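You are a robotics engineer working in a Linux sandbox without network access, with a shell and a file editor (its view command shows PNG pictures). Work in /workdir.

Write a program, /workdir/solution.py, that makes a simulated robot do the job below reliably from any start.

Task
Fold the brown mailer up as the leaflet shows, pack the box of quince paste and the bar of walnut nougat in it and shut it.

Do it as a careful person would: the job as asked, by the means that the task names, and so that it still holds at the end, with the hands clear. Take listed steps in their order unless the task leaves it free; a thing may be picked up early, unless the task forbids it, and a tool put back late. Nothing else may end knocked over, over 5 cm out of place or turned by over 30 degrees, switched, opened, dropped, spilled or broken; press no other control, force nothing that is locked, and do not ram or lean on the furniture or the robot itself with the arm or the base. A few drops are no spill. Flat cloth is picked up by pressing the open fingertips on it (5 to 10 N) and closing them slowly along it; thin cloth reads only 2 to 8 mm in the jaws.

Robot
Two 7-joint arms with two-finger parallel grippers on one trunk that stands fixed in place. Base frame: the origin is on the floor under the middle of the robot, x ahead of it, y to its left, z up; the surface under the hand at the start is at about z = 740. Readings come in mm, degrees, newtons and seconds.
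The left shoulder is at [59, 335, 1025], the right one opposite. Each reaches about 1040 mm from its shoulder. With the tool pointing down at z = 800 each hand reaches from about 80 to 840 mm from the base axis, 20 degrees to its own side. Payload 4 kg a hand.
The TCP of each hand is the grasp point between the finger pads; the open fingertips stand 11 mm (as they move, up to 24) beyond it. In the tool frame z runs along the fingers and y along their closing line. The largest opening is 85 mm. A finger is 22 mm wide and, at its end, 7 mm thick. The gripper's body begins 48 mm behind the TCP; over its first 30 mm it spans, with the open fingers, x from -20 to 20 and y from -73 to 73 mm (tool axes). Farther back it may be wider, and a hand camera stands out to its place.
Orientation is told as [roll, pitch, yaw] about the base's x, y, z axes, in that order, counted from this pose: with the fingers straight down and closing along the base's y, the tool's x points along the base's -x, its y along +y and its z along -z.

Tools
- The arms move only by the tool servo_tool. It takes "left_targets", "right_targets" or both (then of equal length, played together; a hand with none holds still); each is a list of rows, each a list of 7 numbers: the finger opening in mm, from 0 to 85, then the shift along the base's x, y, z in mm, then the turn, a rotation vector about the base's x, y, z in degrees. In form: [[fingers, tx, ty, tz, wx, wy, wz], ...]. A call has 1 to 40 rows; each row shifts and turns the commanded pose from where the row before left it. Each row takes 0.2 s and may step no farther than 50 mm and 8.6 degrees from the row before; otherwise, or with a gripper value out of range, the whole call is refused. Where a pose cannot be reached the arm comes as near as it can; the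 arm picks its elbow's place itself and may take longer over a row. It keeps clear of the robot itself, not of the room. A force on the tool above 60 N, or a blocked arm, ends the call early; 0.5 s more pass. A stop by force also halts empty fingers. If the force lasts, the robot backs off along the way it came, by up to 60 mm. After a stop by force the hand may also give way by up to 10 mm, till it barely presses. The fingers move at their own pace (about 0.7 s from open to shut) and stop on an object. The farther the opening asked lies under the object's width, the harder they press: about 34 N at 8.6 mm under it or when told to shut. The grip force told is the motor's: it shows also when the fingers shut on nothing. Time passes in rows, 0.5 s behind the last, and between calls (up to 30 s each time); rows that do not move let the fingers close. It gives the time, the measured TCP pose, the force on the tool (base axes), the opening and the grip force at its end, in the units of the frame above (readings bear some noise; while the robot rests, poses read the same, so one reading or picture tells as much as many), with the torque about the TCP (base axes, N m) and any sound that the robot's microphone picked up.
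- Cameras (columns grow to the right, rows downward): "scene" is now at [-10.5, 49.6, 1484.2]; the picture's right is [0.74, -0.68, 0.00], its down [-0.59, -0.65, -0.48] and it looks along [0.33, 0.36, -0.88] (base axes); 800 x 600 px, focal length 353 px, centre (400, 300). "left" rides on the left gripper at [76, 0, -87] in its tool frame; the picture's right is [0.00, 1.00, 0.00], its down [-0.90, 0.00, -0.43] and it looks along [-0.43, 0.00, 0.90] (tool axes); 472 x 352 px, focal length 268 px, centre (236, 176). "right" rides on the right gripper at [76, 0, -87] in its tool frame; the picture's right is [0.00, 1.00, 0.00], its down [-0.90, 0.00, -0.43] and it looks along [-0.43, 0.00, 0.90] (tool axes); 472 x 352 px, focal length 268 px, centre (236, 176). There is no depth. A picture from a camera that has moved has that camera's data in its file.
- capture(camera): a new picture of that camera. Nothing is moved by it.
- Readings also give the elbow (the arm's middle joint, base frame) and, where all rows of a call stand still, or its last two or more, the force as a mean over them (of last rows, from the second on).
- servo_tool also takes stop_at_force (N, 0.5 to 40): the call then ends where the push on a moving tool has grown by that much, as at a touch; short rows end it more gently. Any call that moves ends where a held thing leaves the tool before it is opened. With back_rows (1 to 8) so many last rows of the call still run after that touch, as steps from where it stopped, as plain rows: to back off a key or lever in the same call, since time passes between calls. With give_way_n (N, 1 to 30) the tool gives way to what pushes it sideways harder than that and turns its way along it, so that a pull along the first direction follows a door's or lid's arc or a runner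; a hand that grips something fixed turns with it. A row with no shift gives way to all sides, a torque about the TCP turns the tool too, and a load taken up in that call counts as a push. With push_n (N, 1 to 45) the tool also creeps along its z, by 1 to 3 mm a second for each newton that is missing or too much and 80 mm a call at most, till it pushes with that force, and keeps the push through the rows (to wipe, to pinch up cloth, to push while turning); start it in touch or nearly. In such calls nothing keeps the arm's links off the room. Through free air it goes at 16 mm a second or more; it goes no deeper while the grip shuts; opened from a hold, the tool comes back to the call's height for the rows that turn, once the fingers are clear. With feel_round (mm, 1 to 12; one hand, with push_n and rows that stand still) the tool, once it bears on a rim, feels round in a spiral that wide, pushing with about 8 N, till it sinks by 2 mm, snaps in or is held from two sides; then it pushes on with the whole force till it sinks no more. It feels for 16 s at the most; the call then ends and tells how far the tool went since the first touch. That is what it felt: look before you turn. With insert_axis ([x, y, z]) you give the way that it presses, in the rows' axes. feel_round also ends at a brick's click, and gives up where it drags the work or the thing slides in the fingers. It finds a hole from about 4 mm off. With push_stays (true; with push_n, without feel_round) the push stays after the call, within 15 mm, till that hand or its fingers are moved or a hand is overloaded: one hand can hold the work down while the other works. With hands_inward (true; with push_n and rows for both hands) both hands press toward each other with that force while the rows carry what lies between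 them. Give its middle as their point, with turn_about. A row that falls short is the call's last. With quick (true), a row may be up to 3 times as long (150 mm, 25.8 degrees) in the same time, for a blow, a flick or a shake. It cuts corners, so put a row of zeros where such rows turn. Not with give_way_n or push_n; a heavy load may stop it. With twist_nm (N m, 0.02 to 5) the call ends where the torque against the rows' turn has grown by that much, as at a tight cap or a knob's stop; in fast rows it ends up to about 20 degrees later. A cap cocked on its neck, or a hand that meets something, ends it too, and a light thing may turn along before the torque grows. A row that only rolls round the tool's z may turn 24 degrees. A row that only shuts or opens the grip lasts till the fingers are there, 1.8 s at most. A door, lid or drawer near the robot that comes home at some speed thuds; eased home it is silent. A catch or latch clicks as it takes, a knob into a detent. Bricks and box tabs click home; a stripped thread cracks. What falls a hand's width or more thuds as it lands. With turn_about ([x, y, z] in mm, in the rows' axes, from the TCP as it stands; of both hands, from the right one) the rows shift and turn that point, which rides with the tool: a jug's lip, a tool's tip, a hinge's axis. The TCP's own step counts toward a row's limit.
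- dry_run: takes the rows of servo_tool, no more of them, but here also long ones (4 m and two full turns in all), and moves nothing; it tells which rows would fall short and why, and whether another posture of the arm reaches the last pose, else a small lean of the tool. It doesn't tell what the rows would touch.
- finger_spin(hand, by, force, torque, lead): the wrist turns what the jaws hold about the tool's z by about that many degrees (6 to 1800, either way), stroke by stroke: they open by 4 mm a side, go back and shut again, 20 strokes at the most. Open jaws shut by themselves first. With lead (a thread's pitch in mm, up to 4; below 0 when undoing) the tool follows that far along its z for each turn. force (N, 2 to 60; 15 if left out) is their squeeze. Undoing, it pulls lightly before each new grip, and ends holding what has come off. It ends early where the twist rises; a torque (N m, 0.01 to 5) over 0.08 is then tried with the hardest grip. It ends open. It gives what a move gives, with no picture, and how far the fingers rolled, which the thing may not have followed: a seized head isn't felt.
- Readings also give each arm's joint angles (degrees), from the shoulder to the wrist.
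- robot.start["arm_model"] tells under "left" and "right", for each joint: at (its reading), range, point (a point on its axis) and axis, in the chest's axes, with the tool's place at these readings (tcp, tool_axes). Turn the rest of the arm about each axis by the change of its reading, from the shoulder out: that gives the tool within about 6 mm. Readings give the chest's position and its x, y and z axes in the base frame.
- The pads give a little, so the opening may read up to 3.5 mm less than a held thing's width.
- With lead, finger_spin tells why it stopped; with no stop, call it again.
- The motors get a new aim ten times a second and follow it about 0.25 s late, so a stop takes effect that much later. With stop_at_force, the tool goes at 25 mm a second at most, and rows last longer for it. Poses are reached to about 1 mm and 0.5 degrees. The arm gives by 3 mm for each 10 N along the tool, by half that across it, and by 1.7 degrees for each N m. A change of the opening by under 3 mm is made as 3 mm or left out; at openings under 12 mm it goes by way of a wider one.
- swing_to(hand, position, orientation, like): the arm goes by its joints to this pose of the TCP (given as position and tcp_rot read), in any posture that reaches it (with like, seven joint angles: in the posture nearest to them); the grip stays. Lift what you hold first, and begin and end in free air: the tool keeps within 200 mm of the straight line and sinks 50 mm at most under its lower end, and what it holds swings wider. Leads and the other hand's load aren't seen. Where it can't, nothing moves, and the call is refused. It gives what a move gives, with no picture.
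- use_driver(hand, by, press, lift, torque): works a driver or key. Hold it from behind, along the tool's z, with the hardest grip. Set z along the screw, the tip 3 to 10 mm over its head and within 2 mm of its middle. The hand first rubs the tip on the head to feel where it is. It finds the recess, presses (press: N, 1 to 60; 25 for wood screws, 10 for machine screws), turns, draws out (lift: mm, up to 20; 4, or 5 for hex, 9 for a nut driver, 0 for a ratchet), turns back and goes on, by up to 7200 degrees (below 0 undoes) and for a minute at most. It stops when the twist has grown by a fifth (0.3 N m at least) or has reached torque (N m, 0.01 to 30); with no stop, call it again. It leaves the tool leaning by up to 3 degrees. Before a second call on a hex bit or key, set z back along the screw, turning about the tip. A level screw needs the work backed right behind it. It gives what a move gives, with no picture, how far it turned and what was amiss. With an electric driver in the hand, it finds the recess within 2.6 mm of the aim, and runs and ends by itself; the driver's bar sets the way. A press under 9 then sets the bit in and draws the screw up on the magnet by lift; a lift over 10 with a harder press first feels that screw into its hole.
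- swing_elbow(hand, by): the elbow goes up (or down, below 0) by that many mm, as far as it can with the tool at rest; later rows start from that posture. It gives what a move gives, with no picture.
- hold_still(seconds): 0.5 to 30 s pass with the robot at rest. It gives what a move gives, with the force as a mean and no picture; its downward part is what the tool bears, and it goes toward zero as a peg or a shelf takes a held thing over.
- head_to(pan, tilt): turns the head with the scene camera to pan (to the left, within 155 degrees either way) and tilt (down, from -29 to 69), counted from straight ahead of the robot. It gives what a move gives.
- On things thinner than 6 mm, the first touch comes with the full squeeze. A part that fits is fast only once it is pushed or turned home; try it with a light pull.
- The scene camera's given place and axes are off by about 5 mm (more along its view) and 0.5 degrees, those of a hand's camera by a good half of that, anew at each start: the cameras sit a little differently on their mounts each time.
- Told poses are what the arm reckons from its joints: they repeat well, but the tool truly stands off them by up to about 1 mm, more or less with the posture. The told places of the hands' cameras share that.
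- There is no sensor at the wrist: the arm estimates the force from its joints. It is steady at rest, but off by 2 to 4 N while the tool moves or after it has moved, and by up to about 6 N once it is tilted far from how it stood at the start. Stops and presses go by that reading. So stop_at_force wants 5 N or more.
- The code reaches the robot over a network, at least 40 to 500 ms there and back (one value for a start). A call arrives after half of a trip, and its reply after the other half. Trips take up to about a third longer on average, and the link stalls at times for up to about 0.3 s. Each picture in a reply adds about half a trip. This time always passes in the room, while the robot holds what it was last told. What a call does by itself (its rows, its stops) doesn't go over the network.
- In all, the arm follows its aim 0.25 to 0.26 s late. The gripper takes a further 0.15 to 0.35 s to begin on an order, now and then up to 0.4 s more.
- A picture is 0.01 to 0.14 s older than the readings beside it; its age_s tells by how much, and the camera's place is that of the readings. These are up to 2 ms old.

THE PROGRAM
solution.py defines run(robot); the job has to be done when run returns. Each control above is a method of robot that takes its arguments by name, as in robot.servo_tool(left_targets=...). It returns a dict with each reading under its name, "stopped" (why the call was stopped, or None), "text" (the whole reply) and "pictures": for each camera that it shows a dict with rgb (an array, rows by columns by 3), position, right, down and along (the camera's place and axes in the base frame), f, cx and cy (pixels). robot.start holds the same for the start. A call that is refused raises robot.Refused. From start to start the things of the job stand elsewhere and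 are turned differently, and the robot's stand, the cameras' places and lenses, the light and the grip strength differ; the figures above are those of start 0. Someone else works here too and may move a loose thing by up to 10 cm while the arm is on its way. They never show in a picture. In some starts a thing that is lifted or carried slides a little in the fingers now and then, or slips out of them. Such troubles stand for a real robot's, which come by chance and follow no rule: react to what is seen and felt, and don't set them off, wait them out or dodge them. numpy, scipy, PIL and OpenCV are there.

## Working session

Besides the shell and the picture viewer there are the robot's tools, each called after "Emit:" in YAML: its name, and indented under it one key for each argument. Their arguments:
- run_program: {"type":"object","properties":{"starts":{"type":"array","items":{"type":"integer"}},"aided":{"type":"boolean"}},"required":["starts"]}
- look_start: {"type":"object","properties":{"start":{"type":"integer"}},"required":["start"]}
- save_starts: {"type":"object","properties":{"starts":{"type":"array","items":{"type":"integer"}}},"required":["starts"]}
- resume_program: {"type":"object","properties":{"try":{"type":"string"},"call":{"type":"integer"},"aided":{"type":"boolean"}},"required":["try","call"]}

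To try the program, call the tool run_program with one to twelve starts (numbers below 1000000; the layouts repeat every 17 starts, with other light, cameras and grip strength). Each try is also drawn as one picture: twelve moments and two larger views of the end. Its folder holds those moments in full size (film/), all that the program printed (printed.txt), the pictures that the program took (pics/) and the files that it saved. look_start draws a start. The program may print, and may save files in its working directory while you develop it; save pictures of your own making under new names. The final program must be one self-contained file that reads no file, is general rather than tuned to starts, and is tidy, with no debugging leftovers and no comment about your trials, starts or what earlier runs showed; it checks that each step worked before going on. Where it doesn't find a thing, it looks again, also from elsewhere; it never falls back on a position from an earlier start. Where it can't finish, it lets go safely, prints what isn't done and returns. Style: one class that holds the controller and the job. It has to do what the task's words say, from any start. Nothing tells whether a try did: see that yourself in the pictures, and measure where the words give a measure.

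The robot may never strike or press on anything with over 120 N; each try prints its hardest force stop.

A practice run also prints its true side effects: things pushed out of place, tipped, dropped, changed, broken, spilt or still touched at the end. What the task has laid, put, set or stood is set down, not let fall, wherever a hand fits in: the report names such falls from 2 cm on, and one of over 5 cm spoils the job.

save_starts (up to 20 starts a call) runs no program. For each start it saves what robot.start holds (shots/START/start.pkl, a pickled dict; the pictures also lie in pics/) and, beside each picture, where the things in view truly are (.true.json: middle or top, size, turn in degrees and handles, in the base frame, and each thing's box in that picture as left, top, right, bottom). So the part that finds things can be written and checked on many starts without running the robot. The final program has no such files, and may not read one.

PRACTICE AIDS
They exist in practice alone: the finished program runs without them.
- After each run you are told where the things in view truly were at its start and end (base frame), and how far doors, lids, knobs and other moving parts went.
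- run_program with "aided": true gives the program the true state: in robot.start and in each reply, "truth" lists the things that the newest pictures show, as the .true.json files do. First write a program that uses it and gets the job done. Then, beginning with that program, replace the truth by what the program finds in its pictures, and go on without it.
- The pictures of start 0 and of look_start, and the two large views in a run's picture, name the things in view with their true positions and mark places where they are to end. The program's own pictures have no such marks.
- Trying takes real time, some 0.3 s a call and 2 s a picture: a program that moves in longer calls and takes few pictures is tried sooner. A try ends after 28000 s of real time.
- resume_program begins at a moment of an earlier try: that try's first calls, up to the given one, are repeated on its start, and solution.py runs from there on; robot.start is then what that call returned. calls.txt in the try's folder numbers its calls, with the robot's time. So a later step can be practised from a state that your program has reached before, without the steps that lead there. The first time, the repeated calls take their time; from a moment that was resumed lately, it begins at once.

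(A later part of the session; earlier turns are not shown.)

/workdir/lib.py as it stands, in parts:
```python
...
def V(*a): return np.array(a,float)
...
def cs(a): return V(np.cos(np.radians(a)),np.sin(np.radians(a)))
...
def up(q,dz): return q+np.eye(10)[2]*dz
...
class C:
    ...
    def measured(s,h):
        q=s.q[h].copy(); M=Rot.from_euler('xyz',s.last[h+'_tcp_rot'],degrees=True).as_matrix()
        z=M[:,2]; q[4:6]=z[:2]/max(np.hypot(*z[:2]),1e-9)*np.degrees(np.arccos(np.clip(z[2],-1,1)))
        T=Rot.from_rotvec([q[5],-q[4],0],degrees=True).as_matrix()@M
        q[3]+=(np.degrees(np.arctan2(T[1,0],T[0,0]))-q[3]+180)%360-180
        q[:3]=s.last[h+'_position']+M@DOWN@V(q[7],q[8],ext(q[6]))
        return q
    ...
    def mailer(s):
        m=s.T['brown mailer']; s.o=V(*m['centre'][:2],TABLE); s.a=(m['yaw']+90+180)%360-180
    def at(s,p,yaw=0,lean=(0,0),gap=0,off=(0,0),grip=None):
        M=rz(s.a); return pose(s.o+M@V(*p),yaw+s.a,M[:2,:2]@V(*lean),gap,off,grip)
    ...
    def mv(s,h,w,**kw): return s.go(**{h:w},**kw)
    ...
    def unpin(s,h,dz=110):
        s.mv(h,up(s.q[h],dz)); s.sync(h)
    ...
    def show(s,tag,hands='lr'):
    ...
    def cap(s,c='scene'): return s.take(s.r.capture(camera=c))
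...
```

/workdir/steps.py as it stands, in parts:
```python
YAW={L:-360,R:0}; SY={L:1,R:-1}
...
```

Emit:
resume_program:
  try: "043_start0"
  call: 152
  aided: true

```text
start 0: the program ran to its end; ended at 375 s after 24 calls; force stops 0; side effects: gift tray was pushed out of place; picture: runs/047_start0/film.png
truly, at the start (base frame, mm): brown mailer middle [446.0, 617.0, 741.0], turned -103.0 degrees; box of quince paste middle [530.0, 228.0, 753.0], turned 169.0 degrees; brown mailer inside top [450.0, 616.0, 743.0], turned -103.0 degrees; bar of walnut nougat middle [407.0, 239.0, 753.0], turned 180.0 degrees; brown mailer back wall middle [533.0, 596.0, 741.0], turned to -0.0 degrees (shut 90.0, open 0.0); brown mailer right back ear middle [505.0, 485.0, 741.0], turned to 0.0 degrees (shut 90.0, open 0.0); brown mailer right outer wall middle [417.0, 494.0, 741.0], turned to -0.0 degrees (shut 90.0, open 0.0); brown mailer lid middle [618.0, 577.0, 741.0], turned to -0.0 degrees (shut 90.0, open 0.0); brown mailer right wall top middle [409.0, 459.0, 741.0], turned to 0.0 degrees (shut 90.0, open 0.0); brown mailer right lid wing middle [594.0, 473.0, 741.0], turned to 0.0 degrees (shut 90.0, open 0.0); brown mailer front wall middle [360.0, 637.0, 741.0], turned to 0.0 degrees (shut 90.0, open 0.0); brown mailer left back ear middle [558.0, 709.0, 741.0], turned to 0.0 degrees (shut 90.0, open 0.0); brown mailer right front ear middle [335.0, 525.0, 741.0], turned to -0.0 degrees (shut 90.0, open 0.0); brown mailer right inner wall middle [401.0, 425.0, 741.0], turned to 0.0 degrees (shut 90.0, open 0.0); brown mailer left outer wall middle [475.0, 739.0, 741.0], turned to -0.0 degrees (shut 90.0, open 0.0); brown mailer left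 lid wing middle [642.0, 680.0, 741.0], turned to 0.0 degrees (shut 90.0, open 0.0)
truly, at the end (base frame, mm): brown mailer middle [394.0, 248.0, 741.0], turned -90.0 degrees; box of quince paste middle [780.0, 204.0, 753.0], turned -96.0 degrees; brown mailer inside top [398.0, 248.0, 743.0], turned -90.0 degrees; bar of walnut nougat middle [780.0, 80.0, 753.0], turned -85.0 degrees; brown mailer right inner wall middle [393.0, 142.0, 810.0], turned to 80.1 degrees (shut 90.0, open 0.0); brown mailer right lid wing middle [504.0, 142.0, 847.0], turned to -0.8 degrees (shut 90.0, open 0.0); brown mailer right wall top middle [393.0, 113.0, 795.0], turned to 27.1 degrees (shut 90.0, open 0.0); brown mailer right back ear middle [437.0, 152.0, 779.0], turned to 75.5 degrees (shut 90.0, open 0.0); brown mailer left lid wing middle [504.0, 354.0, 847.0], turned to 1.2 degrees (shut 90.0, open 0.0); brown mailer right front ear middle [357.0, 155.0, 776.0], turned to 80.5 degrees (shut 90.0, open 0.0); brown mailer right outer wall middle [393.0, 134.0, 767.0], turned to 50.3 degrees (shut 90.0, open 0.0); brown mailer left back ear middle [438.0, 345.0, 779.0], turned to 73.1 degrees (shut 90.0, open 0.0); brown mailer lid middle [504.0, 248.0, 847.0], turned to -18.9 degrees (shut 90.0, open 0.0); brown mailer left front ear middle [358.0, 343.0, 776.0], turned to 78.6 degrees (shut 90.0, open 0.0); brown mailer back wall middle [461.0, 248.0, 773.0], turned to 71.6 degrees (shut 90.0, open 0.0); brown mailer tuck flap middle [554.0, 248.0, 914.0], turned to 1.2 degrees (shut 90.0, open 0.0)
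truly, parts that move: brown mailer back wall turns from 90 (shut) to 0 (open) degrees: -0 at the start, -0 to 92.5 on the way, 71.6 at the end; brown mailer right back ear turns from 90 (shut) to 0 (open) degrees: 0 at the start, 0 to 90.3 on the way, 75.5 at the end; brown mailer right outer wall turns from 90 (shut) to 0 (open) degrees: -0 at the start, -0 to 90.5 on the way, 50.3 at the end; brown mailer lid turns from 90 (shut) to 0 (open) degrees: -0 at the start, -18.9 to -0 on the way, -18.9 at the end; brown mailer right wall top turns from 90 (shut) to 0 (open) degrees: 0 at the start, 0 to 54.3 on the way, 27.1 at the end; brown mailer right lid wing turns from 90 (shut) to 0 (open) degrees: 0 at the start, -1.2 to 0 on the way, -0.8 at the end; brown mailer front wall turns from 90 (shut) to 0 (open) degrees: 0 at the start, 0 to 92.5 on the way, 91.4 at the end; brown mailer left back ear turns from 90 (shut) to 0 (open) degrees: 0 at the start, 0 to 75.9 on the way, 73.1 at the end
[1] in | r(28.2,-130.1,38.1) F(0.7,-2.0,-0.8) g56.1/0.1 | m[0, 0, 2] y0 t0 B=92 F=92 lbe=75 lfe=81 lW=1 rbe=88 rfe=88 rI=74 rW=-1 rO=48
[2] upright | r(28.2,-94.2,53.4) F(1.8,-2.0,0.7) g56.1/0.1 | m[0, 0, 2] y0 t0 B=92 lbe=76 lfe=81 lW=1 L=-19 rbe=90 rfe=90 rI=78 rW=-1 rO=89
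[3] flat | r(29.2,-94.2,55.3) F(0.8,0.5,3.1) g35.4/1.9 | m[0, 0, 1] y0 t0 B=92 lbe=76 lfe=81 lW=1 L=-19 rbe=90 rfe=90 rI=106 rW=-1 rO=90
(left the tool)
[5] down | r(28.6,-95.1,41.7) F(-0.5,1.5,1.8) g28.9/0.8 | m[0, 0, 1] y0 t0 B=92 F=92 lbe=76 lfe=81 lW=1 rbe=90 rfe=90 rI=127 rW=-1 rO=90
[6] z27 | r(28.5,-95.3,35.8) F(0.9,1.6,2.3) g28.9/1.9 | m[0, 0, 1] y0 t0 B=92 F=92 lbe=76 lfe=81 lW=1 rbe=90 rfe=90 rI=131 rW=-1 rO=90
[7] z21 | r(28.3,-95.2,29.8) F(1.1,0.3,2.7) g28.9/1.2 | m[0, 0, 1] y0 t0 B=92 F=92 lbe=76 lfe=81 lW=1 rbe=90 rfe=90 rI=133 rW=-1 rO=90
[8] z15 | r(28.6,-96.4,25.5) F(0.1,-2.6,6.9) g28.9/2.1 | m[0, 0, 1] y0 t0 B=92 F=92 lbe=76 lfe=81 lW=1 rbe=90 rfe=90 rI=135 rW=-1 rO=90
[9] z9 | r(29.1,-96.2,22.9) F(-0.3,-5.5,13.3) g29.6/3.9 | m[0, 0, 1] y0 t0 B=92 F=92 lbe=76 lfe=81 lW=1 rbe=90 rfe=90 rI=136 rW=-1 rO=90
[11] g22 | r(29.3,-93.1,22.3) F(2.4,1.2,9.8) g24.8/10.1 | m[0, 0, 1] y0 t0 B=92 lbe=76 lfe=81 lW=1 rbe=90 rfe=90 rI=135 rW=-1 rO=90 rT=26
[12] g15 | r(29.4,-92.0,22.0) F(3.1,3.9,8.9) g20.1/16.6 | m[0, 0, 1] y0 t0 B=92 lbe=76 lfe=81 lW=1 rbe=90 rfe=90 rI=132 rW=-1 rO=90 rT=34
[13] g9 | r(29.5,-92.4,21.3) F(1.8,4.2,9.2) g13.6/12.1 | m[0, 0, 1] y0 t0 B=91 lbe=76 lfe=81 lW=1 rbe=90 rfe=90 rI=126 rW=-1 rO=90 rT=48
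[14] press6 | r(29.4,-92.8,21.1) F(1.4,3.7,12.4) g12.9/9.5 | m[0, 0, 1] y0 t0 B=91 lbe=76 lfe=81 lW=1 rbe=90 rfe=90 rI=125 rW=-1 rO=90 rT=50
[15] press3 | r(29.4,-92.9,20.9) F(0.4,2.5,17.7) g12.2/9.0 | m[0, 0, 1] y0 t0 B=91 lbe=76 lfe=81 lW=1 rbe=90 rfe=90 rI=124 rW=-1 rO=90 rT=52
[16] press0 | r(29.2,-92.9,20.6) F(0.2,0.7,22.7) g11.9/8.6 | m[0, 0, 1] y0 t0 B=91 lbe=76 lfe=81 lW=1 rbe=90 rfe=90 rI=123 rW=-1 rO=90 rT=53
[17] press-3 | r(29.2,-93.0,20.3) F(-0.6,-0.1,26.0) g11.9/8.3 | m[0, 0, 1] y0 t0 B=91 lbe=76 lfe=81 lW=1 rbe=90 rfe=90 rI=122 rW=-1 rO=90 rT=54
[19] open | r(27.6,-105.1,31.9) F(-1.5,1.9,-1.2) g30.3/0.3 | m[-1, -1, 5] y0 t2 B=91 lbe=76 lfe=81 lW=1 lO=2 rbe=90 rfe=90 rI=121 rW=-1 rO=90 rT=46
[24] end | r(28.1,-105.1,141.9) F(-0.1,-0.2,-0.9) g29.9/0.0 | m[-1, -2, 1] y0 t0 B=72 lbe=73 lfe=79 lW=1 L=-19 rbe=76 rfe=80 rI=80 rW=-1 rO=50 rT=27 T=1 J[78, 41, 10, 89, 43, 46, 80]sw-6
```

```bash
cd /workdir; cat > ex/h7.py <<'E'
def job(robot):
    c=C(robot); c.mailer(); c.a=0; h=R; sy=-1; X=28
    c.o=V(395,250,TABLE)
    def N(g,z,t=38,y=1.5,grip=None): return c.at((X,sy*(93.2+y),z+11*cs(t)[1]),YAW[h],(-t,0),g,(0,sy*g/2),grip)
    c.q[R]=N(9,-3)
    c.mv(h,[N(9,-3,grip=5)]*2); c.show('g5','r')
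    for z in(-7,-11,-15,-19,-23):
        c.mv(h,N(9,z,grip=5),mm=2); c.show(f'press{z}',h[0])
        if c.last[h+'_force'][2]>48: break
    c.cap(R)
    c.mv(h,N(9,12,grip=5),mm=5); c.show('eased','r')
    q=N(30,25,38,12); c.mv(R,q); c.show('open','r'); c.mv(R,up(q,110)); c.cap(R); c.unpin(L); c.cap(L); c.cap(); c.show('end','rj')
E
./mk h7
```

```text
(no output)
```

Emit:
resume_program:
  try: "047_start0"
  call: 169
  aided: true

```text
start 0: the program ran to its end; ended at 383 s after 13 calls; force stops 0; side effects: gift tray was pushed out of place; picture: runs/048_start0/film.png
truly, at the start (base frame, mm): brown mailer middle [446.0, 617.0, 741.0], turned -103.0 degrees; box of quince paste middle [530.0, 228.0, 753.0], turned 169.0 degrees; brown mailer inside top [450.0, 616.0, 743.0], turned -103.0 degrees; bar of walnut nougat middle [407.0, 239.0, 753.0], turned 180.0 degrees; brown mailer back wall middle [533.0, 596.0, 741.0], turned to -0.0 degrees (shut 90.0, open 0.0); brown mailer right back ear middle [505.0, 485.0, 741.0], turned to 0.0 degrees (shut 90.0, open 0.0); brown mailer right outer wall middle [417.0, 494.0, 741.0], turned to -0.0 degrees (shut 90.0, open 0.0); brown mailer lid middle [618.0, 577.0, 741.0], turned to -0.0 degrees (shut 90.0, open 0.0); brown mailer right wall top middle [409.0, 459.0, 741.0], turned to 0.0 degrees (shut 90.0, open 0.0); brown mailer right lid wing middle [594.0, 473.0, 741.0], turned to 0.0 degrees (shut 90.0, open 0.0); brown mailer front wall middle [360.0, 637.0, 741.0], turned to 0.0 degrees (shut 90.0, open 0.0); brown mailer left back ear middle [558.0, 709.0, 741.0], turned to 0.0 degrees (shut 90.0, open 0.0); brown mailer right front ear middle [335.0, 525.0, 741.0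], turned to -0.0 degrees (shut 90.0, open 0.0); brown mailer right inner wall middle [401.0, 425.0, 741.0], turned to 0.0 degrees (shut 90.0, open 0.0); brown mailer left outer wall middle [475.0, 739.0, 741.0], turned to -0.0 degrees (shut 90.0, open 0.0); brown mailer left lid wing middle [642.0, 680.0, 741.0], turned to 0.0 degrees (shut 90.0, open 0.0)
truly, at the end (base frame, mm): brown mailer middle [394.0, 249.0, 741.0], turned -90.0 degrees; box of quince paste middle [780.0, 204.0, 753.0], turned -96.0 degrees; brown mailer inside top [398.0, 249.0, 743.0], turned -90.0 degrees; bar of walnut nougat middle [780.0, 80.0, 753.0], turned -85.0 degrees; brown mailer right inner wall middle [393.0, 145.0, 808.0], turned to 80.3 degrees (shut 90.0, open 0.0); brown mailer right lid wing middle [504.0, 142.0, 847.0], turned to -0.8 degrees (shut 90.0, open 0.0); brown mailer right wall top middle [393.0, 114.0, 796.0], turned to 32.3 degrees (shut 90.0, open 0.0); brown mailer right back ear middle [436.0, 152.0, 779.0], turned to 75.5 degrees (shut 90.0, open 0.0); brown mailer left lid wing middle [504.0, 354.0, 847.0], turned to 1.2 degrees (shut 90.0, open 0.0); brown mailer right front ear middle [357.0, 155.0, 776.0], turned to 80.6 degrees (shut 90.0, open 0.0); brown mailer right outer wall middle [393.0, 135.0, 767.0], turned to 51.1 degrees (shut 90.0, open 0.0); brown mailer left back ear middle [438.0, 346.0, 779.0], turned to 73.6 degrees (shut 90.0, open 0.0); brown mailer lid middle [504.0, 248.0, 847.0], turned to -18.9 degrees (shut 90.0, open 0.0); brown mailer left front ear middle [358.0, 344.0, 776.0], turned to 79.4 degrees (shut 90.0, open 0.0); brown mailer back wall middle [460.0, 248.0, 773.0], turned to 71.6 degrees (shut 90.0, open 0.0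); brown mailer tuck flap middle [554.0, 248.0, 914.0], turned to 1.2 degrees (shut 90.0, open 0.0)
truly, parts that move: brown mailer back wall turns from 90 (shut) to 0 (open) degrees: -0 at the start, -0 to 92.5 on the way, 71.6 at the end; brown mailer right back ear turns from 90 (shut) to 0 (open) degrees: 0 at the start, 0 to 90.3 on the way, 75.5 at the end; brown mailer right outer wall turns from 90 (shut) to 0 (open) degrees: -0 at the start, -0 to 90.5 on the way, 51.1 at the end; brown mailer lid turns from 90 (shut) to 0 (open) degrees: -0 at the start, -18.9 to -0 on the way, -18.9 at the end; brown mailer right wall top turns from 90 (shut) to 0 (open) degrees: 0 at the start, 0 to 63.8 on the way, 32.3 at the end; brown mailer right lid wing turns from 90 (shut) to 0 (open) degrees: 0 at the start, -1.2 to 0 on the way, -0.8 at the end; brown mailer front wall turns from 90 (shut) to 0 (open) degrees: 0 at the start, 0 to 92.5 on the way, 91.4 at the end; brown mailer left back ear turns from 90 (shut) to 0 (open) degrees: 0 at the start, 0 to 75.9 on the way, 73.6 at the end
[1] g5 | r(29.2,-94.0,20.2) F(-2.0,-0.7,27.0) g10.5/16.6 | m[0, 0, 1] y0 t0 B=91 F=91 lbe=76 lfe=81 lW=1 rbe=90 rfe=90 rI=122 rW=-1 rO=90
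[2] press-7 | r(29.2,-94.1,20.1) F(-3.3,-2.6,33.6) g9.9/16.7 | m[0, 0, 1] y0 t0 B=91 F=91 lbe=76 lfe=81 lW=1 rbe=90 rfe=90 rI=122 rW=-1 rO=90
[3] press-11 | r(29.3,-94.2,19.8) F(-4.6,-4.3,40.1) g9.9/14.9 | m[0, 0, 1] y0 t0 B=91 F=91 lbe=76 lfe=81 lW=1 rbe=90 rfe=90 rI=121 rW=-1 rO=90
[4] press-15 | r(29.5,-94.2,19.4) F(-6.0,-6.2,46.8) g9.5/15.9 | m[0, 0, 1] y0 t0 B=91 F=91 lbe=76 lfe=81 lW=1 rbe=90 rfe=90 rI=120 rW=-1 rO=90
[5] press-19 | r(29.5,-94.2,19.1) F(-6.8,-7.8,51.8) g9.5/14.4 | m[0, 0, 1] y0 t0 B=91 F=91 lbe=76 lfe=81 lW=1 rbe=90 rfe=90 rI=119 rW=-1 rO=90
[7] eased | r(29.0,-94.6,18.7) F(3.5,6.2,0.9) g9.5/14.5 | m[0, 0, 1] y0 t0 B=91 lbe=76 lfe=81 lW=1 rbe=90 rfe=90 rI=116 rW=-1 rO=90 rT=64
[8] open | r(27.8,-105.4,31.9) F(1.4,0.9,-1.2) g29.6/0.0 | m[-1, -1, 4] y0 t1 B=91 lbe=75 lfe=81 lW=1 lO=2 rbe=90 rfe=90 rI=116 rW=-1 rO=90 rT=61
[13] end | r(28.4,-105.1,141.9) F(0.6,2.2,-1.0) g29.6/0.0 | m[-1, -1, 1] y0 t0 B=72 lbe=74 lfe=79 lW=1 L=-19 rbe=76 rfe=81 rI=80 rW=-1 rO=51 rT=32 T=1 J[78, 40, 10, 89, 43, 46, 80]sw-6
```

```bash
cd /workdir; python3 - <<'E'
from PIL import Image
import glob
fs=[f for f in sorted(glob.glob('/workdir/runs/048*/pics/*right.png')) if '/000' not in f]
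g=sorted(glob.glob('/workdir/runs/048*/film/*.png')); print(fs,g)
W=Image.new('RGB',(944*2,704))
W.paste(Image.open(fs[0]).convert('RGB').point(lambda v:int(255*(v/255)**0.55)).resize((944,704),Image.LANCZOS),(0,0))
im=Image.open(g[4]).convert('RGB'); print(im.size)
w,h=im.size
W.paste(im.crop((int(w*.5),int(h*.35),int(w*.8),int(h*.65))).point(lambda v:int(255*(v/255)**0.55)).resize((944,704),Image.LANCZOS),(944,0))
W.save('/workdir/pics/a.png')
E
```

```text
['/workdir/runs/048_start0/pics/220_right.png', '/workdir/runs/048_start0/pics/225_right.png'] ['/workdir/runs/048_start0/film/00_338s.png', '/workdir/runs/048_start0/film/01_338s.png', '/workdir/runs/048_start0/film/02_357s.png', '/workdir/runs/048_start0/film/03_357s.png', '/workdir/runs/048_start0/film/04_357s.png', '/workdir/runs/048_start0/film/05_377s.png', '/workdir/runs/048_start0/film/06_377s.png', '/workdir/runs/048_start0/film/07_383s.png', '/workdir/runs/048_start0/film/08_383s.png', '/workdir/runs/048_start0/film/09_383s.png', '/workdir/runs/048_start0/film/10_383s.png', '/workdir/runs/048_start0/film/11_383s.png']
(640, 400)
```

View /workdir/pics/a.png

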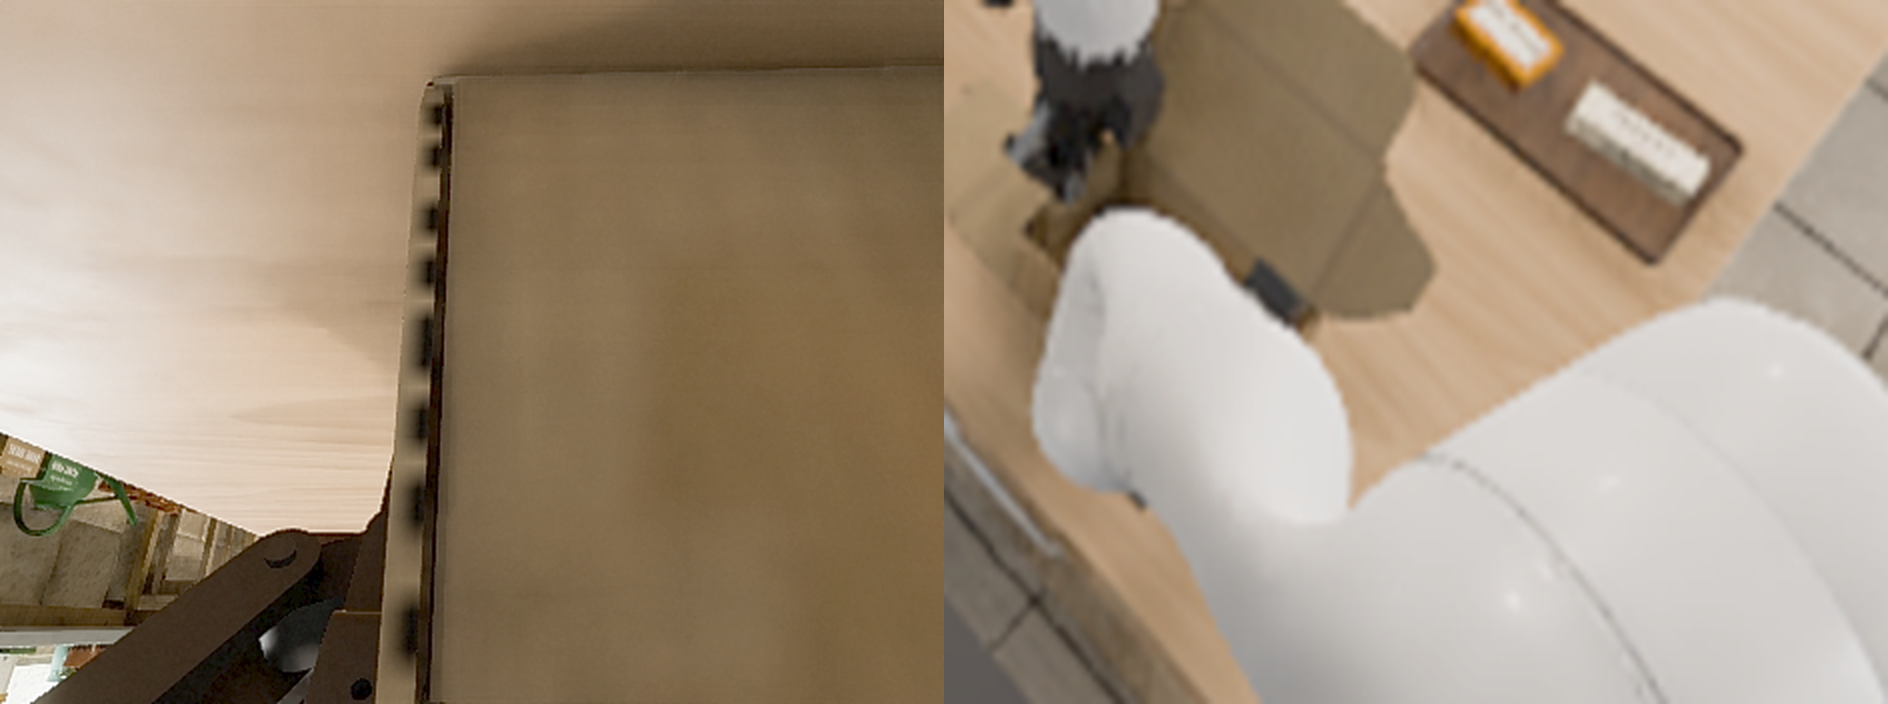

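```bash
cd /workdir; cat > ex/h8.py <<'E'
def job(robot):
    c=C(robot); c.mailer(); c.a=0; h=R; sy=-1
    c.o=V(395,250,TABLE)
    def N(g,z,t=46,y=1.5,grip=None,X=36): return c.at((X,sy*(93.2+y),z+11*cs(t)[1]),YAW[h],(-t,0),g,(0,sy*g/2),grip)
    c.q[R]=N(30,27,38,X=28)
    c.mv(h,N(30,24),mm=3,deg=3); c.show('tilt','r')
    for z in(20,16,12,8):
        c.mv(h,N(30,z),mm=3); c.show(f'z{z}',h[0])
        if c.last[h+'_force'][2]>8: break
    z=c.measured(h)[2]-TABLE-11*cs(46)[1]
    c.mv(h,N(9,z),mm=2,jaw=3); c.mv(h,[N(9,z)]*2); c.show('g9','r')
    for k in range(8):
        z-=4; c.mv(h,N(9,z),mm=2); c.show(f'press{z:.0f}',h[0])
        if c.last[h+'_force'][2]>46: break
    c.cap(R); z=c.measured(h)[2]-TABLE-11*cs(46)[1]
    c.mv(h,N(9,z),mm=5); c.show('eased','r')
    q=N(30,25,46,12); c.mv(R,q); c.show('open','r'); c.mv(R,up(q,110)); c.cap(R); c.unpin(L); c.cap(L); c.cap(); c.show('end','rj')
E
./mk h8
```

```text
(no output)
```

Emit:
resume_program:
  try: "047_start0"
  call: 158
  aided: true

```text
start 0: the program ran to its end; ended at 379 s after 20 calls; force stops 0; side effects: gift tray was pushed out of place; picture: runs/049_start0/film.png
truly, at the start (base frame, mm): brown mailer middle [446.0, 617.0, 741.0], turned -103.0 degrees; box of quince paste middle [530.0, 228.0, 753.0], turned 169.0 degrees; brown mailer inside top [450.0, 616.0, 743.0], turned -103.0 degrees; bar of walnut nougat middle [407.0, 239.0, 753.0], turned 180.0 degrees; brown mailer back wall middle [533.0, 596.0, 741.0], turned to -0.0 degrees (shut 90.0, open 0.0); brown mailer right back ear middle [505.0, 485.0, 741.0], turned to 0.0 degrees (shut 90.0, open 0.0); brown mailer right outer wall middle [417.0, 494.0, 741.0], turned to -0.0 degrees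 (shut 90.0, open 0.0); brown mailer lid middle [618.0, 577.0, 741.0], turned to -0.0 degrees (shut 90.0, open 0.0); brown mailer right wall top middle [409.0, 459.0, 741.0], turned to 0.0 degrees (shut 90.0, open 0.0); brown mailer right lid wing middle [594.0, 473.0, 741.0], turned to 0.0 degrees (shut 90.0, open 0.0); brown mailer front wall middle [360.0, 637.0, 741.0], turned to 0.0 degrees (shut 90.0, open 0.0); brown mailer left back ear middle [558.0, 709.0, 741.0], turned to 0.0 degrees (shut 90.0, open 0.0); brown mailer right front ear middle [335.0, 525.0, 741.0], turned to -0.0 degrees (shut 90.0, open 0.0); brown mailer right inner wall middle [401.0, 425.0, 741.0], turned to 0.0 degrees (shut 90.0, open 0.0); brown mailer left outer wall middle [475.0, 739.0, 741.0], turned to -0.0 degrees (shut 90.0, open 0.0); brown mailer left lid wing middle [642.0, 680.0, 741.0], turned to 0.0 degrees (shut 90.0, open 0.0)
truly, at the end (base frame, mm): brown mailer middle [395.0, 249.0, 741.0], turned -90.0 degrees; box of quince paste middle [780.0, 204.0, 753.0], turned -96.0 degrees; brown mailer inside top [399.0, 249.0, 743.0], turned -90.0 degrees; bar of walnut nougat middle [780.0, 80.0, 753.0], turned -85.0 degrees; brown mailer right inner wall middle [395.0, 145.0, 807.0], turned to 77.2 degrees (shut 90.0, open 0.0); brown mailer right lid wing middle [503.0, 143.0, 848.0], turned to -0.8 degrees (shut 90.0, open 0.0); brown mailer right wall top middle [395.0, 114.0, 795.0], turned to 36.3 degrees (shut 90.0, open 0.0); brown mailer right back ear middle [437.0, 153.0, 778.0], turned to 76.6 degrees (shut 90.0, open 0.0); brown mailer left lid wing middle [502.0, 355.0, 848.0], turned to 1.2 degrees (shut 90.0, open 0.0); brown mailer lid middle [502.0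, 249.0, 848.0], turned to -18.9 degrees (shut 90.0, open 0.0); brown mailer right front ear middle [359.0, 155.0, 776.0], turned to 80.5 degrees (shut 90.0, open 0.0); brown mailer right outer wall middle [395.0, 135.0, 767.0], turned to 50.4 degrees (shut 90.0, open 0.0); brown mailer left back ear middle [437.0, 346.0, 778.0], turned to 73.7 degrees (shut 90.0, open 0.0); brown mailer left front ear middle [358.0, 344.0, 776.0], turned to 79.3 degrees (shut 90.0, open 0.0); brown mailer back wall middle [461.0, 249.0, 773.0], turned to 72.9 degrees (shut 90.0, open 0.0); brown mailer tuck flap middle [551.0, 250.0, 916.0], turned to 1.2 degrees (shut 90.0, open 0.0)
truly, parts that move: brown mailer back wall turns from 90 (shut) to 0 (open) degrees: -0 at the start, -0 to 92.5 on the way, 72.9 at the end; brown mailer right back ear turns from 90 (shut) to 0 (open) degrees: 0 at the start, 0 to 90.3 on the way, 76.6 at the end; brown mailer right outer wall turns from 90 (shut) to 0 (open) degrees: -0 at the start, -0 to 90.5 on the way, 50.4 at the end; brown mailer lid turns from 90 (shut) to 0 (open) degrees: -0 at the start, -18.9 to -0 on the way, -18.9 at the end; brown mailer right wall top turns from 90 (shut) to 0 (open) degrees: 0 at the start, 0 to 36.4 on the way, 36.3 at the end; brown mailer right lid wing turns from 90 (shut) to 0 (open) degrees: 0 at the start, -1.2 to 0 on the way, -0.8 at the end; brown mailer front wall turns from 90 (shut) to 0 (open) degrees: 0 at the start, 0 to 92.5 on the way, 91.4 at the end; brown mailer left back ear turns from 90 (shut) to 0 (open) degrees: 0 at the start, 0 to 75.9 on the way, 73.7 at the end
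[1] tilt | r(34.9,-96.0,34.1) F(-1.7,-2.9,5.2) g28.9/1.8 | m[1, 0, 1] y0 t0 B=92 F=92 lbe=76 lfe=81 lW=1 rbe=90 rfe=90 rI=133 rW=-1 rO=90
[2] z20 | r(35.8,-96.5,32.6) F(-2.6,-4.6,11.3) g29.2/1.8 | m[1, 0, 1] y0 t0 B=92 F=92 lbe=76 lfe=81 lW=1 rbe=90 rfe=90 rI=134 rW=-1 rO=90
[4] g9 | r(34.8,-93.5,32.2) F(0.3,3.5,-0.8) g12.2/10.5 | m[0, -1, 2] y0 t1 B=91 F=91 lbe=76 lfe=81 lW=1 lO=1 rbe=90 rfe=90 rI=126 rW=-1 rO=90
[5] press21 | r(35.1,-94.1,30.0) F(-2.3,1.8,2.4) g11.6/8.9 | m[0, -1, 1] y0 t0 B=91 F=91 lbe=75 lfe=81 lW=1 lO=1 rbe=90 rfe=90 rI=125 rW=-1 rO=90
[6] press17 | r(35.2,-94.3,29.9) F(-3.3,-0.5,8.8) g11.2/7.6 | m[0, -1, 1] y0 t0 B=91 F=91 lbe=75 lfe=81 lW=1 lO=1 rbe=90 rfe=90 rI=124 rW=-1 rO=90
[7] press13 | r(35.2,-94.5,29.1) F(-3.9,-1.3,13.7) g10.9/6.3 | m[0, -1, 1] y0 t0 B=91 F=91 lbe=75 lfe=81 lW=1 lO=1 rbe=90 rfe=90 rI=123 rW=-1 rO=90
[8] press9 | r(35.2,-94.7,28.7) F(-5.5,-2.9,21.3) g10.9/5.6 | m[0, -1, 1] y0 t0 B=91 F=91 lbe=75 lfe=81 lW=1 lO=1 rbe=90 rfe=90 rI=122 rW=-1 rO=90
[9] press5 | r(35.0,-94.5,27.8) F(-6.7,-4.4,27.2) g10.5/6.1 | m[0, -1, 1] y0 t0 B=91 F=91 lbe=75 lfe=81 lW=1 lO=1 rbe=90 rfe=90 rI=120 rW=-1 rO=90
[10] press1 | r(34.9,-94.7,27.0) F(-7.3,-5.4,32.4) g10.5/6.2 | m[0, -1, 1] y0 t0 B=91 F=91 lbe=75 lfe=81 lW=1 lO=1 rbe=90 rfe=90 rI=114 rW=-1 rO=90
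[11] press-3 | r(35.2,-94.7,26.2) F(-8.1,-6.7,37.4) g10.5/6.1 | m[0, -1, 1] y0 t0 B=91 F=91 lbe=75 lfe=81 lW=1 lO=1 rbe=90 rfe=90 rI=109 rW=-1 rO=90
[12] press-7 | r(35.1,-94.7,25.7) F(-9.9,-8.6,44.6) g10.5/6.4 | m[0, -1, 1] y0 t0 B=91 F=91 lbe=75 lfe=81 lW=1 lO=1 rbe=90 rfe=90 rI=109 rW=-1 rO=90
[14] eased | r(35.2,-95.0,26.3) F(-0.8,2.3,1.1) g10.5/5.8 | m[0, -1, 1] y0 t0 B=91 F=91 lbe=75 lfe=81 lW=1 lO=1 rbe=90 rfe=90 rI=110 rW=-1 rO=90
[15] open | r(36.0,-105.5,33.0) F(-0.1,0.2,-1.9) g29.9/0.2 | m[0, -1, 3] y0 t1 B=91 F=91 lbe=75 lfe=80 lW=1 lO=1 rbe=90 rfe=90 rI=110 rW=-1 rO=90
[20] end | r(36.4,-105.0,143.3) F(-0.6,1.0,0.2) g29.9/0.1 | m[0, -1, 1] y0 t0 B=73 lbe=74 lfe=79 lW=1 L=-19 rbe=77 rfe=80 rI=77 rW=-1 rO=50 rT=36 T=1 J[87, 43, 20, 92, 48, 42, 71]sw-13
```

```bash
cd /workdir; cat > ex/h9.py <<'E'
def job(robot):
    c=C(robot); c.mailer(); c.a=0; h=R; sy=-1
    c.o=V(395,250,TABLE)
    def N(g,z,t=46,y=1.5,grip=None,X=36): return c.at((X,sy*(93.2+y),z+11*cs(t)[1]),YAW[h],(-t,0),g,(0,sy*g/2),grip)
    z=-7.3; c.q[R]=N(9,z)
    for g in(4,0,9,4,9):
        r=c.mv(h,[N(9,z,grip=g)]*3); c.show(f'g{g}','r')
    print(r['text'])
    for k in range(3):
        if c.last[h+'_force'][2]>48: break
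        z-=4; c.mv(h,N(9,z),mm=2); c.show(f'press{z:.0f}',h[0])
    z=c.measured(h)[2]-TABLE-11*cs(46)[1]
    c.mv(h,N(9,z),mm=5); c.show('eased','r')
    q=N(30,25,46,12); c.mv(R,q); c.show('open','r'); c.mv(R,up(q,110)); c.cap(R); c.unpin(L); c.cap(L); c.cap(); c.show('end','rj')
E
./mk h9
```

```text
(no output)
```

Emit:
resume_program:
  try: "049_start0"
  call: 170
  aided: true

```text
start 0: the program ran to its end; ended at 390 s after 13 calls; force stops 0; side effects: gift tray was pushed out of place; picture: runs/050_start0/film.png
truly, at the start (base frame, mm): brown mailer middle [446.0, 617.0, 741.0], turned -103.0 degrees; box of quince paste middle [530.0, 228.0, 753.0], turned 169.0 degrees; brown mailer inside top [450.0, 616.0, 743.0], turned -103.0 degrees; bar of walnut nougat middle [407.0, 239.0, 753.0], turned 180.0 degrees; brown mailer back wall middle [533.0, 596.0, 741.0], turned to -0.0 degrees (shut 90.0, open 0.0); brown mailer right back ear middle [505.0, 485.0, 741.0], turned to 0.0 degrees (shut 90.0, open 0.0); brown mailer right outer wall middle [417.0, 494.0, 741.0], turned to -0.0 degrees (shut 90.0, open 0.0); brown mailer lid middle [618.0, 577.0, 741.0], turned to -0.0 degrees (shut 90.0, open 0.0); brown mailer right wall top middle [409.0, 459.0, 741.0], turned to 0.0 degrees (shut 90.0, open 0.0); brown mailer right lid wing middle [594.0, 473.0, 741.0], turned to 0.0 degrees (shut 90.0, open 0.0); brown mailer front wall middle [360.0, 637.0, 741.0], turned to 0.0 degrees (shut 90.0, open 0.0); brown mailer left back ear middle [558.0, 709.0, 741.0], turned to 0.0 degrees (shut 90.0, open 0.0); brown mailer right front ear middle [335.0, 525.0, 741.0], turned to -0.0 degrees (shut 90.0, open 0.0); brown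 mailer right inner wall middle [401.0, 425.0, 741.0], turned to 0.0 degrees (shut 90.0, open 0.0); brown mailer left outer wall middle [475.0, 739.0, 741.0], turned to -0.0 degrees (shut 90.0, open 0.0); brown mailer left lid wing middle [642.0, 680.0, 741.0], turned to 0.0 degrees (shut 90.0, open 0.0)
truly, at the end (base frame, mm): brown mailer middle [394.0, 249.0, 741.0], turned -90.0 degrees; box of quince paste middle [780.0, 204.0, 753.0], turned -96.0 degrees; brown mailer inside top [398.0, 249.0, 743.0], turned -90.0 degrees; bar of walnut nougat middle [780.0, 80.0, 753.0], turned -85.0 degrees; brown mailer right inner wall middle [394.0, 145.0, 807.0], turned to 77.3 degrees (shut 90.0, open 0.0); brown mailer right lid wing middle [503.0, 143.0, 848.0], turned to -0.8 degrees (shut 90.0, open 0.0); brown mailer right wall top middle [394.0, 115.0, 795.0], turned to 36.0 degrees (shut 90.0, open 0.0); brown mailer right back ear middle [437.0, 153.0, 778.0], turned to 76.2 degrees (shut 90.0, open 0.0); brown mailer left lid wing middle [502.0, 355.0, 848.0], turned to 1.2 degrees (shut 90.0, open 0.0); brown mailer lid middle [502.0, 249.0, 848.0], turned to -18.9 degrees (shut 90.0, open 0.0); brown mailer right front ear middle [358.0, 155.0, 776.0], turned to 80.6 degrees (shut 90.0, open 0.0); brown mailer right outer wall middle [394.0, 135.0, 767.0], turned to 50.8 degrees (shut 90.0, open 0.0); brown mailer left back ear middle [437.0, 346.0, 778.0], turned to 73.5 degrees (shut 90.0, open 0.0); brown mailer left front ear middle [358.0, 344.0, 776.0], turned to 79.2 degrees (shut 90.0, open 0.0); brown mailer back wall middle [460.0, 249.0, 773.0], turned to 72.8 degrees (shut 90.0, open 0.0); brown mailer tuck flap middle [551.0, 249.0, 916.0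], turned to 1.2 degrees (shut 90.0, open 0.0)
truly, parts that move: brown mailer back wall turns from 90 (shut) to 0 (open) degrees: -0 at the start, -0 to 91.5 on the way, 72.8 at the end; brown mailer right back ear turns from 90 (shut) to 0 (open) degrees: 0 at the start, 0 to 76.2 on the way, 76.2 at the end; brown mailer right outer wall turns from 90 (shut) to 0 (open) degrees: -0 at the start, -0 to 90.5 on the way, 50.8 at the end; brown mailer lid turns from 90 (shut) to 0 (open) degrees: -0 at the start, -18.9 to -0 on the way, -18.9 at the end; brown mailer right wall top turns from 90 (shut) to 0 (open) degrees: 0 at the start, 0 to 69.6 on the way, 36 at the end; brown mailer right lid wing turns from 90 (shut) to 0 (open) degrees: 0 at the start, -0.8 to 0 on the way, -0.8 at the end; brown mailer front wall turns from 90 (shut) to 0 (open) degrees: 0 at the start, 0 to 91.5 on the way, 82.2 at the end; brown mailer left back ear turns from 90 (shut) to 0 (open) degrees: 0 at the start, 0 to 75.8 on the way, 73.5 at the end
[1] g4 | r(35.0,-94.6,25.6) F(-9.4,-9.5,44.1) g10.9/17.7 | m[0, -1, 1] y0 t0 B=91 F=91 lbe=75 lfe=81 lW=1 lO=1 rfe=90 rI=109 rW=-1 rO=90 rT=70
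[2] g0 | r(35.2,-95.0,25.4) F(-7.6,-9.0,41.6) g9.5/33.6 | m[0, -1, 1] y0 t0 B=91 F=91 lbe=75 lfe=81 lW=1 lO=1 rfe=90 rI=110 rW=-1 rO=90 rT=70
[3] g9 | r(34.0,-95.4,26.2) F(0.1,0.8,1.6) g9.5/1.3 | m[0, -1, 1] y0 t0 B=91 F=91 lbe=75 lfe=80 lW=1 lO=1 rfe=90 rI=114 rW=-1 rO=90 rT=66
[4] g4 | r(34.0,-95.5,26.2) F(1.8,1.9,2.0) g9.2/19.2 | m[0, -1, 1] y0 t0 B=91 F=91 lbe=75 lfe=80 lW=1 lO=1 rfe=90 rI=114 rW=-1 rO=90 rT=66
[5] g9 | r(34.1,-95.6,26.3) F(2.2,1.8,2.1) g9.2/0.8 | m[0, -1, 1] y0 t0 B=91 F=91 lbe=75 lfe=80 lW=1 lO=1 rfe=90 rI=114 rW=-1 rO=90 rT=65
clock: 381.3
left_position: [396.7, 346.2, 809.9]
left_tcp_rot: [0.0, 0.1, -90.2]
left_force: [-0.9, 2.3, 22.7]
left_mean force: [-0.81, 2.29, 22.62]
left_still pressing with: 22
left_wrist_torque: [-0.04, -0.1, -0.07]
left_finger_gap: 10.9
left_gripper_force: 0.1
left_joint angles: [-43.2, 43.4, -59.4, 124.0, 55.6, 46.0, -142.9]
left_elbow: [262.1, 531.0, 1333.9]
right_position: [412.2, 159.2, 783.8]
right_tcp_rot: [-0.5, -44.0, -0.2]
right_force: [2.2, 1.8, 2.1]
right_mean force: [2.01, 1.74, 2.17]
right_wrist_torque: [-0.11, 0.13, -0.14]
right_finger_gap: 9.2
right_gripper_force: 0.8
right_joint angles: [87.3, 55.7, 21.3, 93.5, 51.7, 32.9, 58.8]
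right_elbow: [82.0, 18.0, 1259.8]
right joints allow a turn about the tool's z of: [30.0, -130.0]
chest position: [-0.3, -0.3, 1024.7]
chest axes: [[1.0, 0.0, 0.0003], [0.0, 1.0, 0.0002], [-0.0003, -0.0002, 1.0]]
head pan, tilt: [47.5, 61.2]
[6] press-11 | r(35.0,-94.6,25.4) F(-10.0,-11.9,51.6) g10.9/5.8 | m[0, -1, 1] y0 t0 B=91 F=91 lbe=75 lfe=80 lW=1 lO=1 rfe=90 rI=110 rW=-1 rO=90 rT=68
[7] eased | r(35.0,-95.0,26.4) F(0.8,1.1,4.1) g9.9/3.2 | m[0, -1, 1] y0 t0 B=91 F=91 lbe=75 lfe=80 lW=1 lO=1 rfe=90 rI=110 rW=-1 rO=90 rT=69
[8] open | r(36.1,-105.6,33.1) F(-0.2,0.6,-0.3) g29.9/0.1 | m[0, -1, 3] y0 t1 B=91 F=91 lbe=74 lfe=80 lW=1 lO=1 rfe=90 rI=110 rW=-1 rO=90 rT=65
[13] end | r(36.6,-105.8,142.9) F(0.2,0.3,0.4) g29.9/0.0 | m[-1, -1, 1] y0 t0 B=73 lbe=74 lfe=79 lW=1 L=-19 rbe=76 rfe=81 rI=77 rW=-1 rO=51 rT=36 T=1 J[86, 43, 19, 92, 49, 43, 70]sw-12
```

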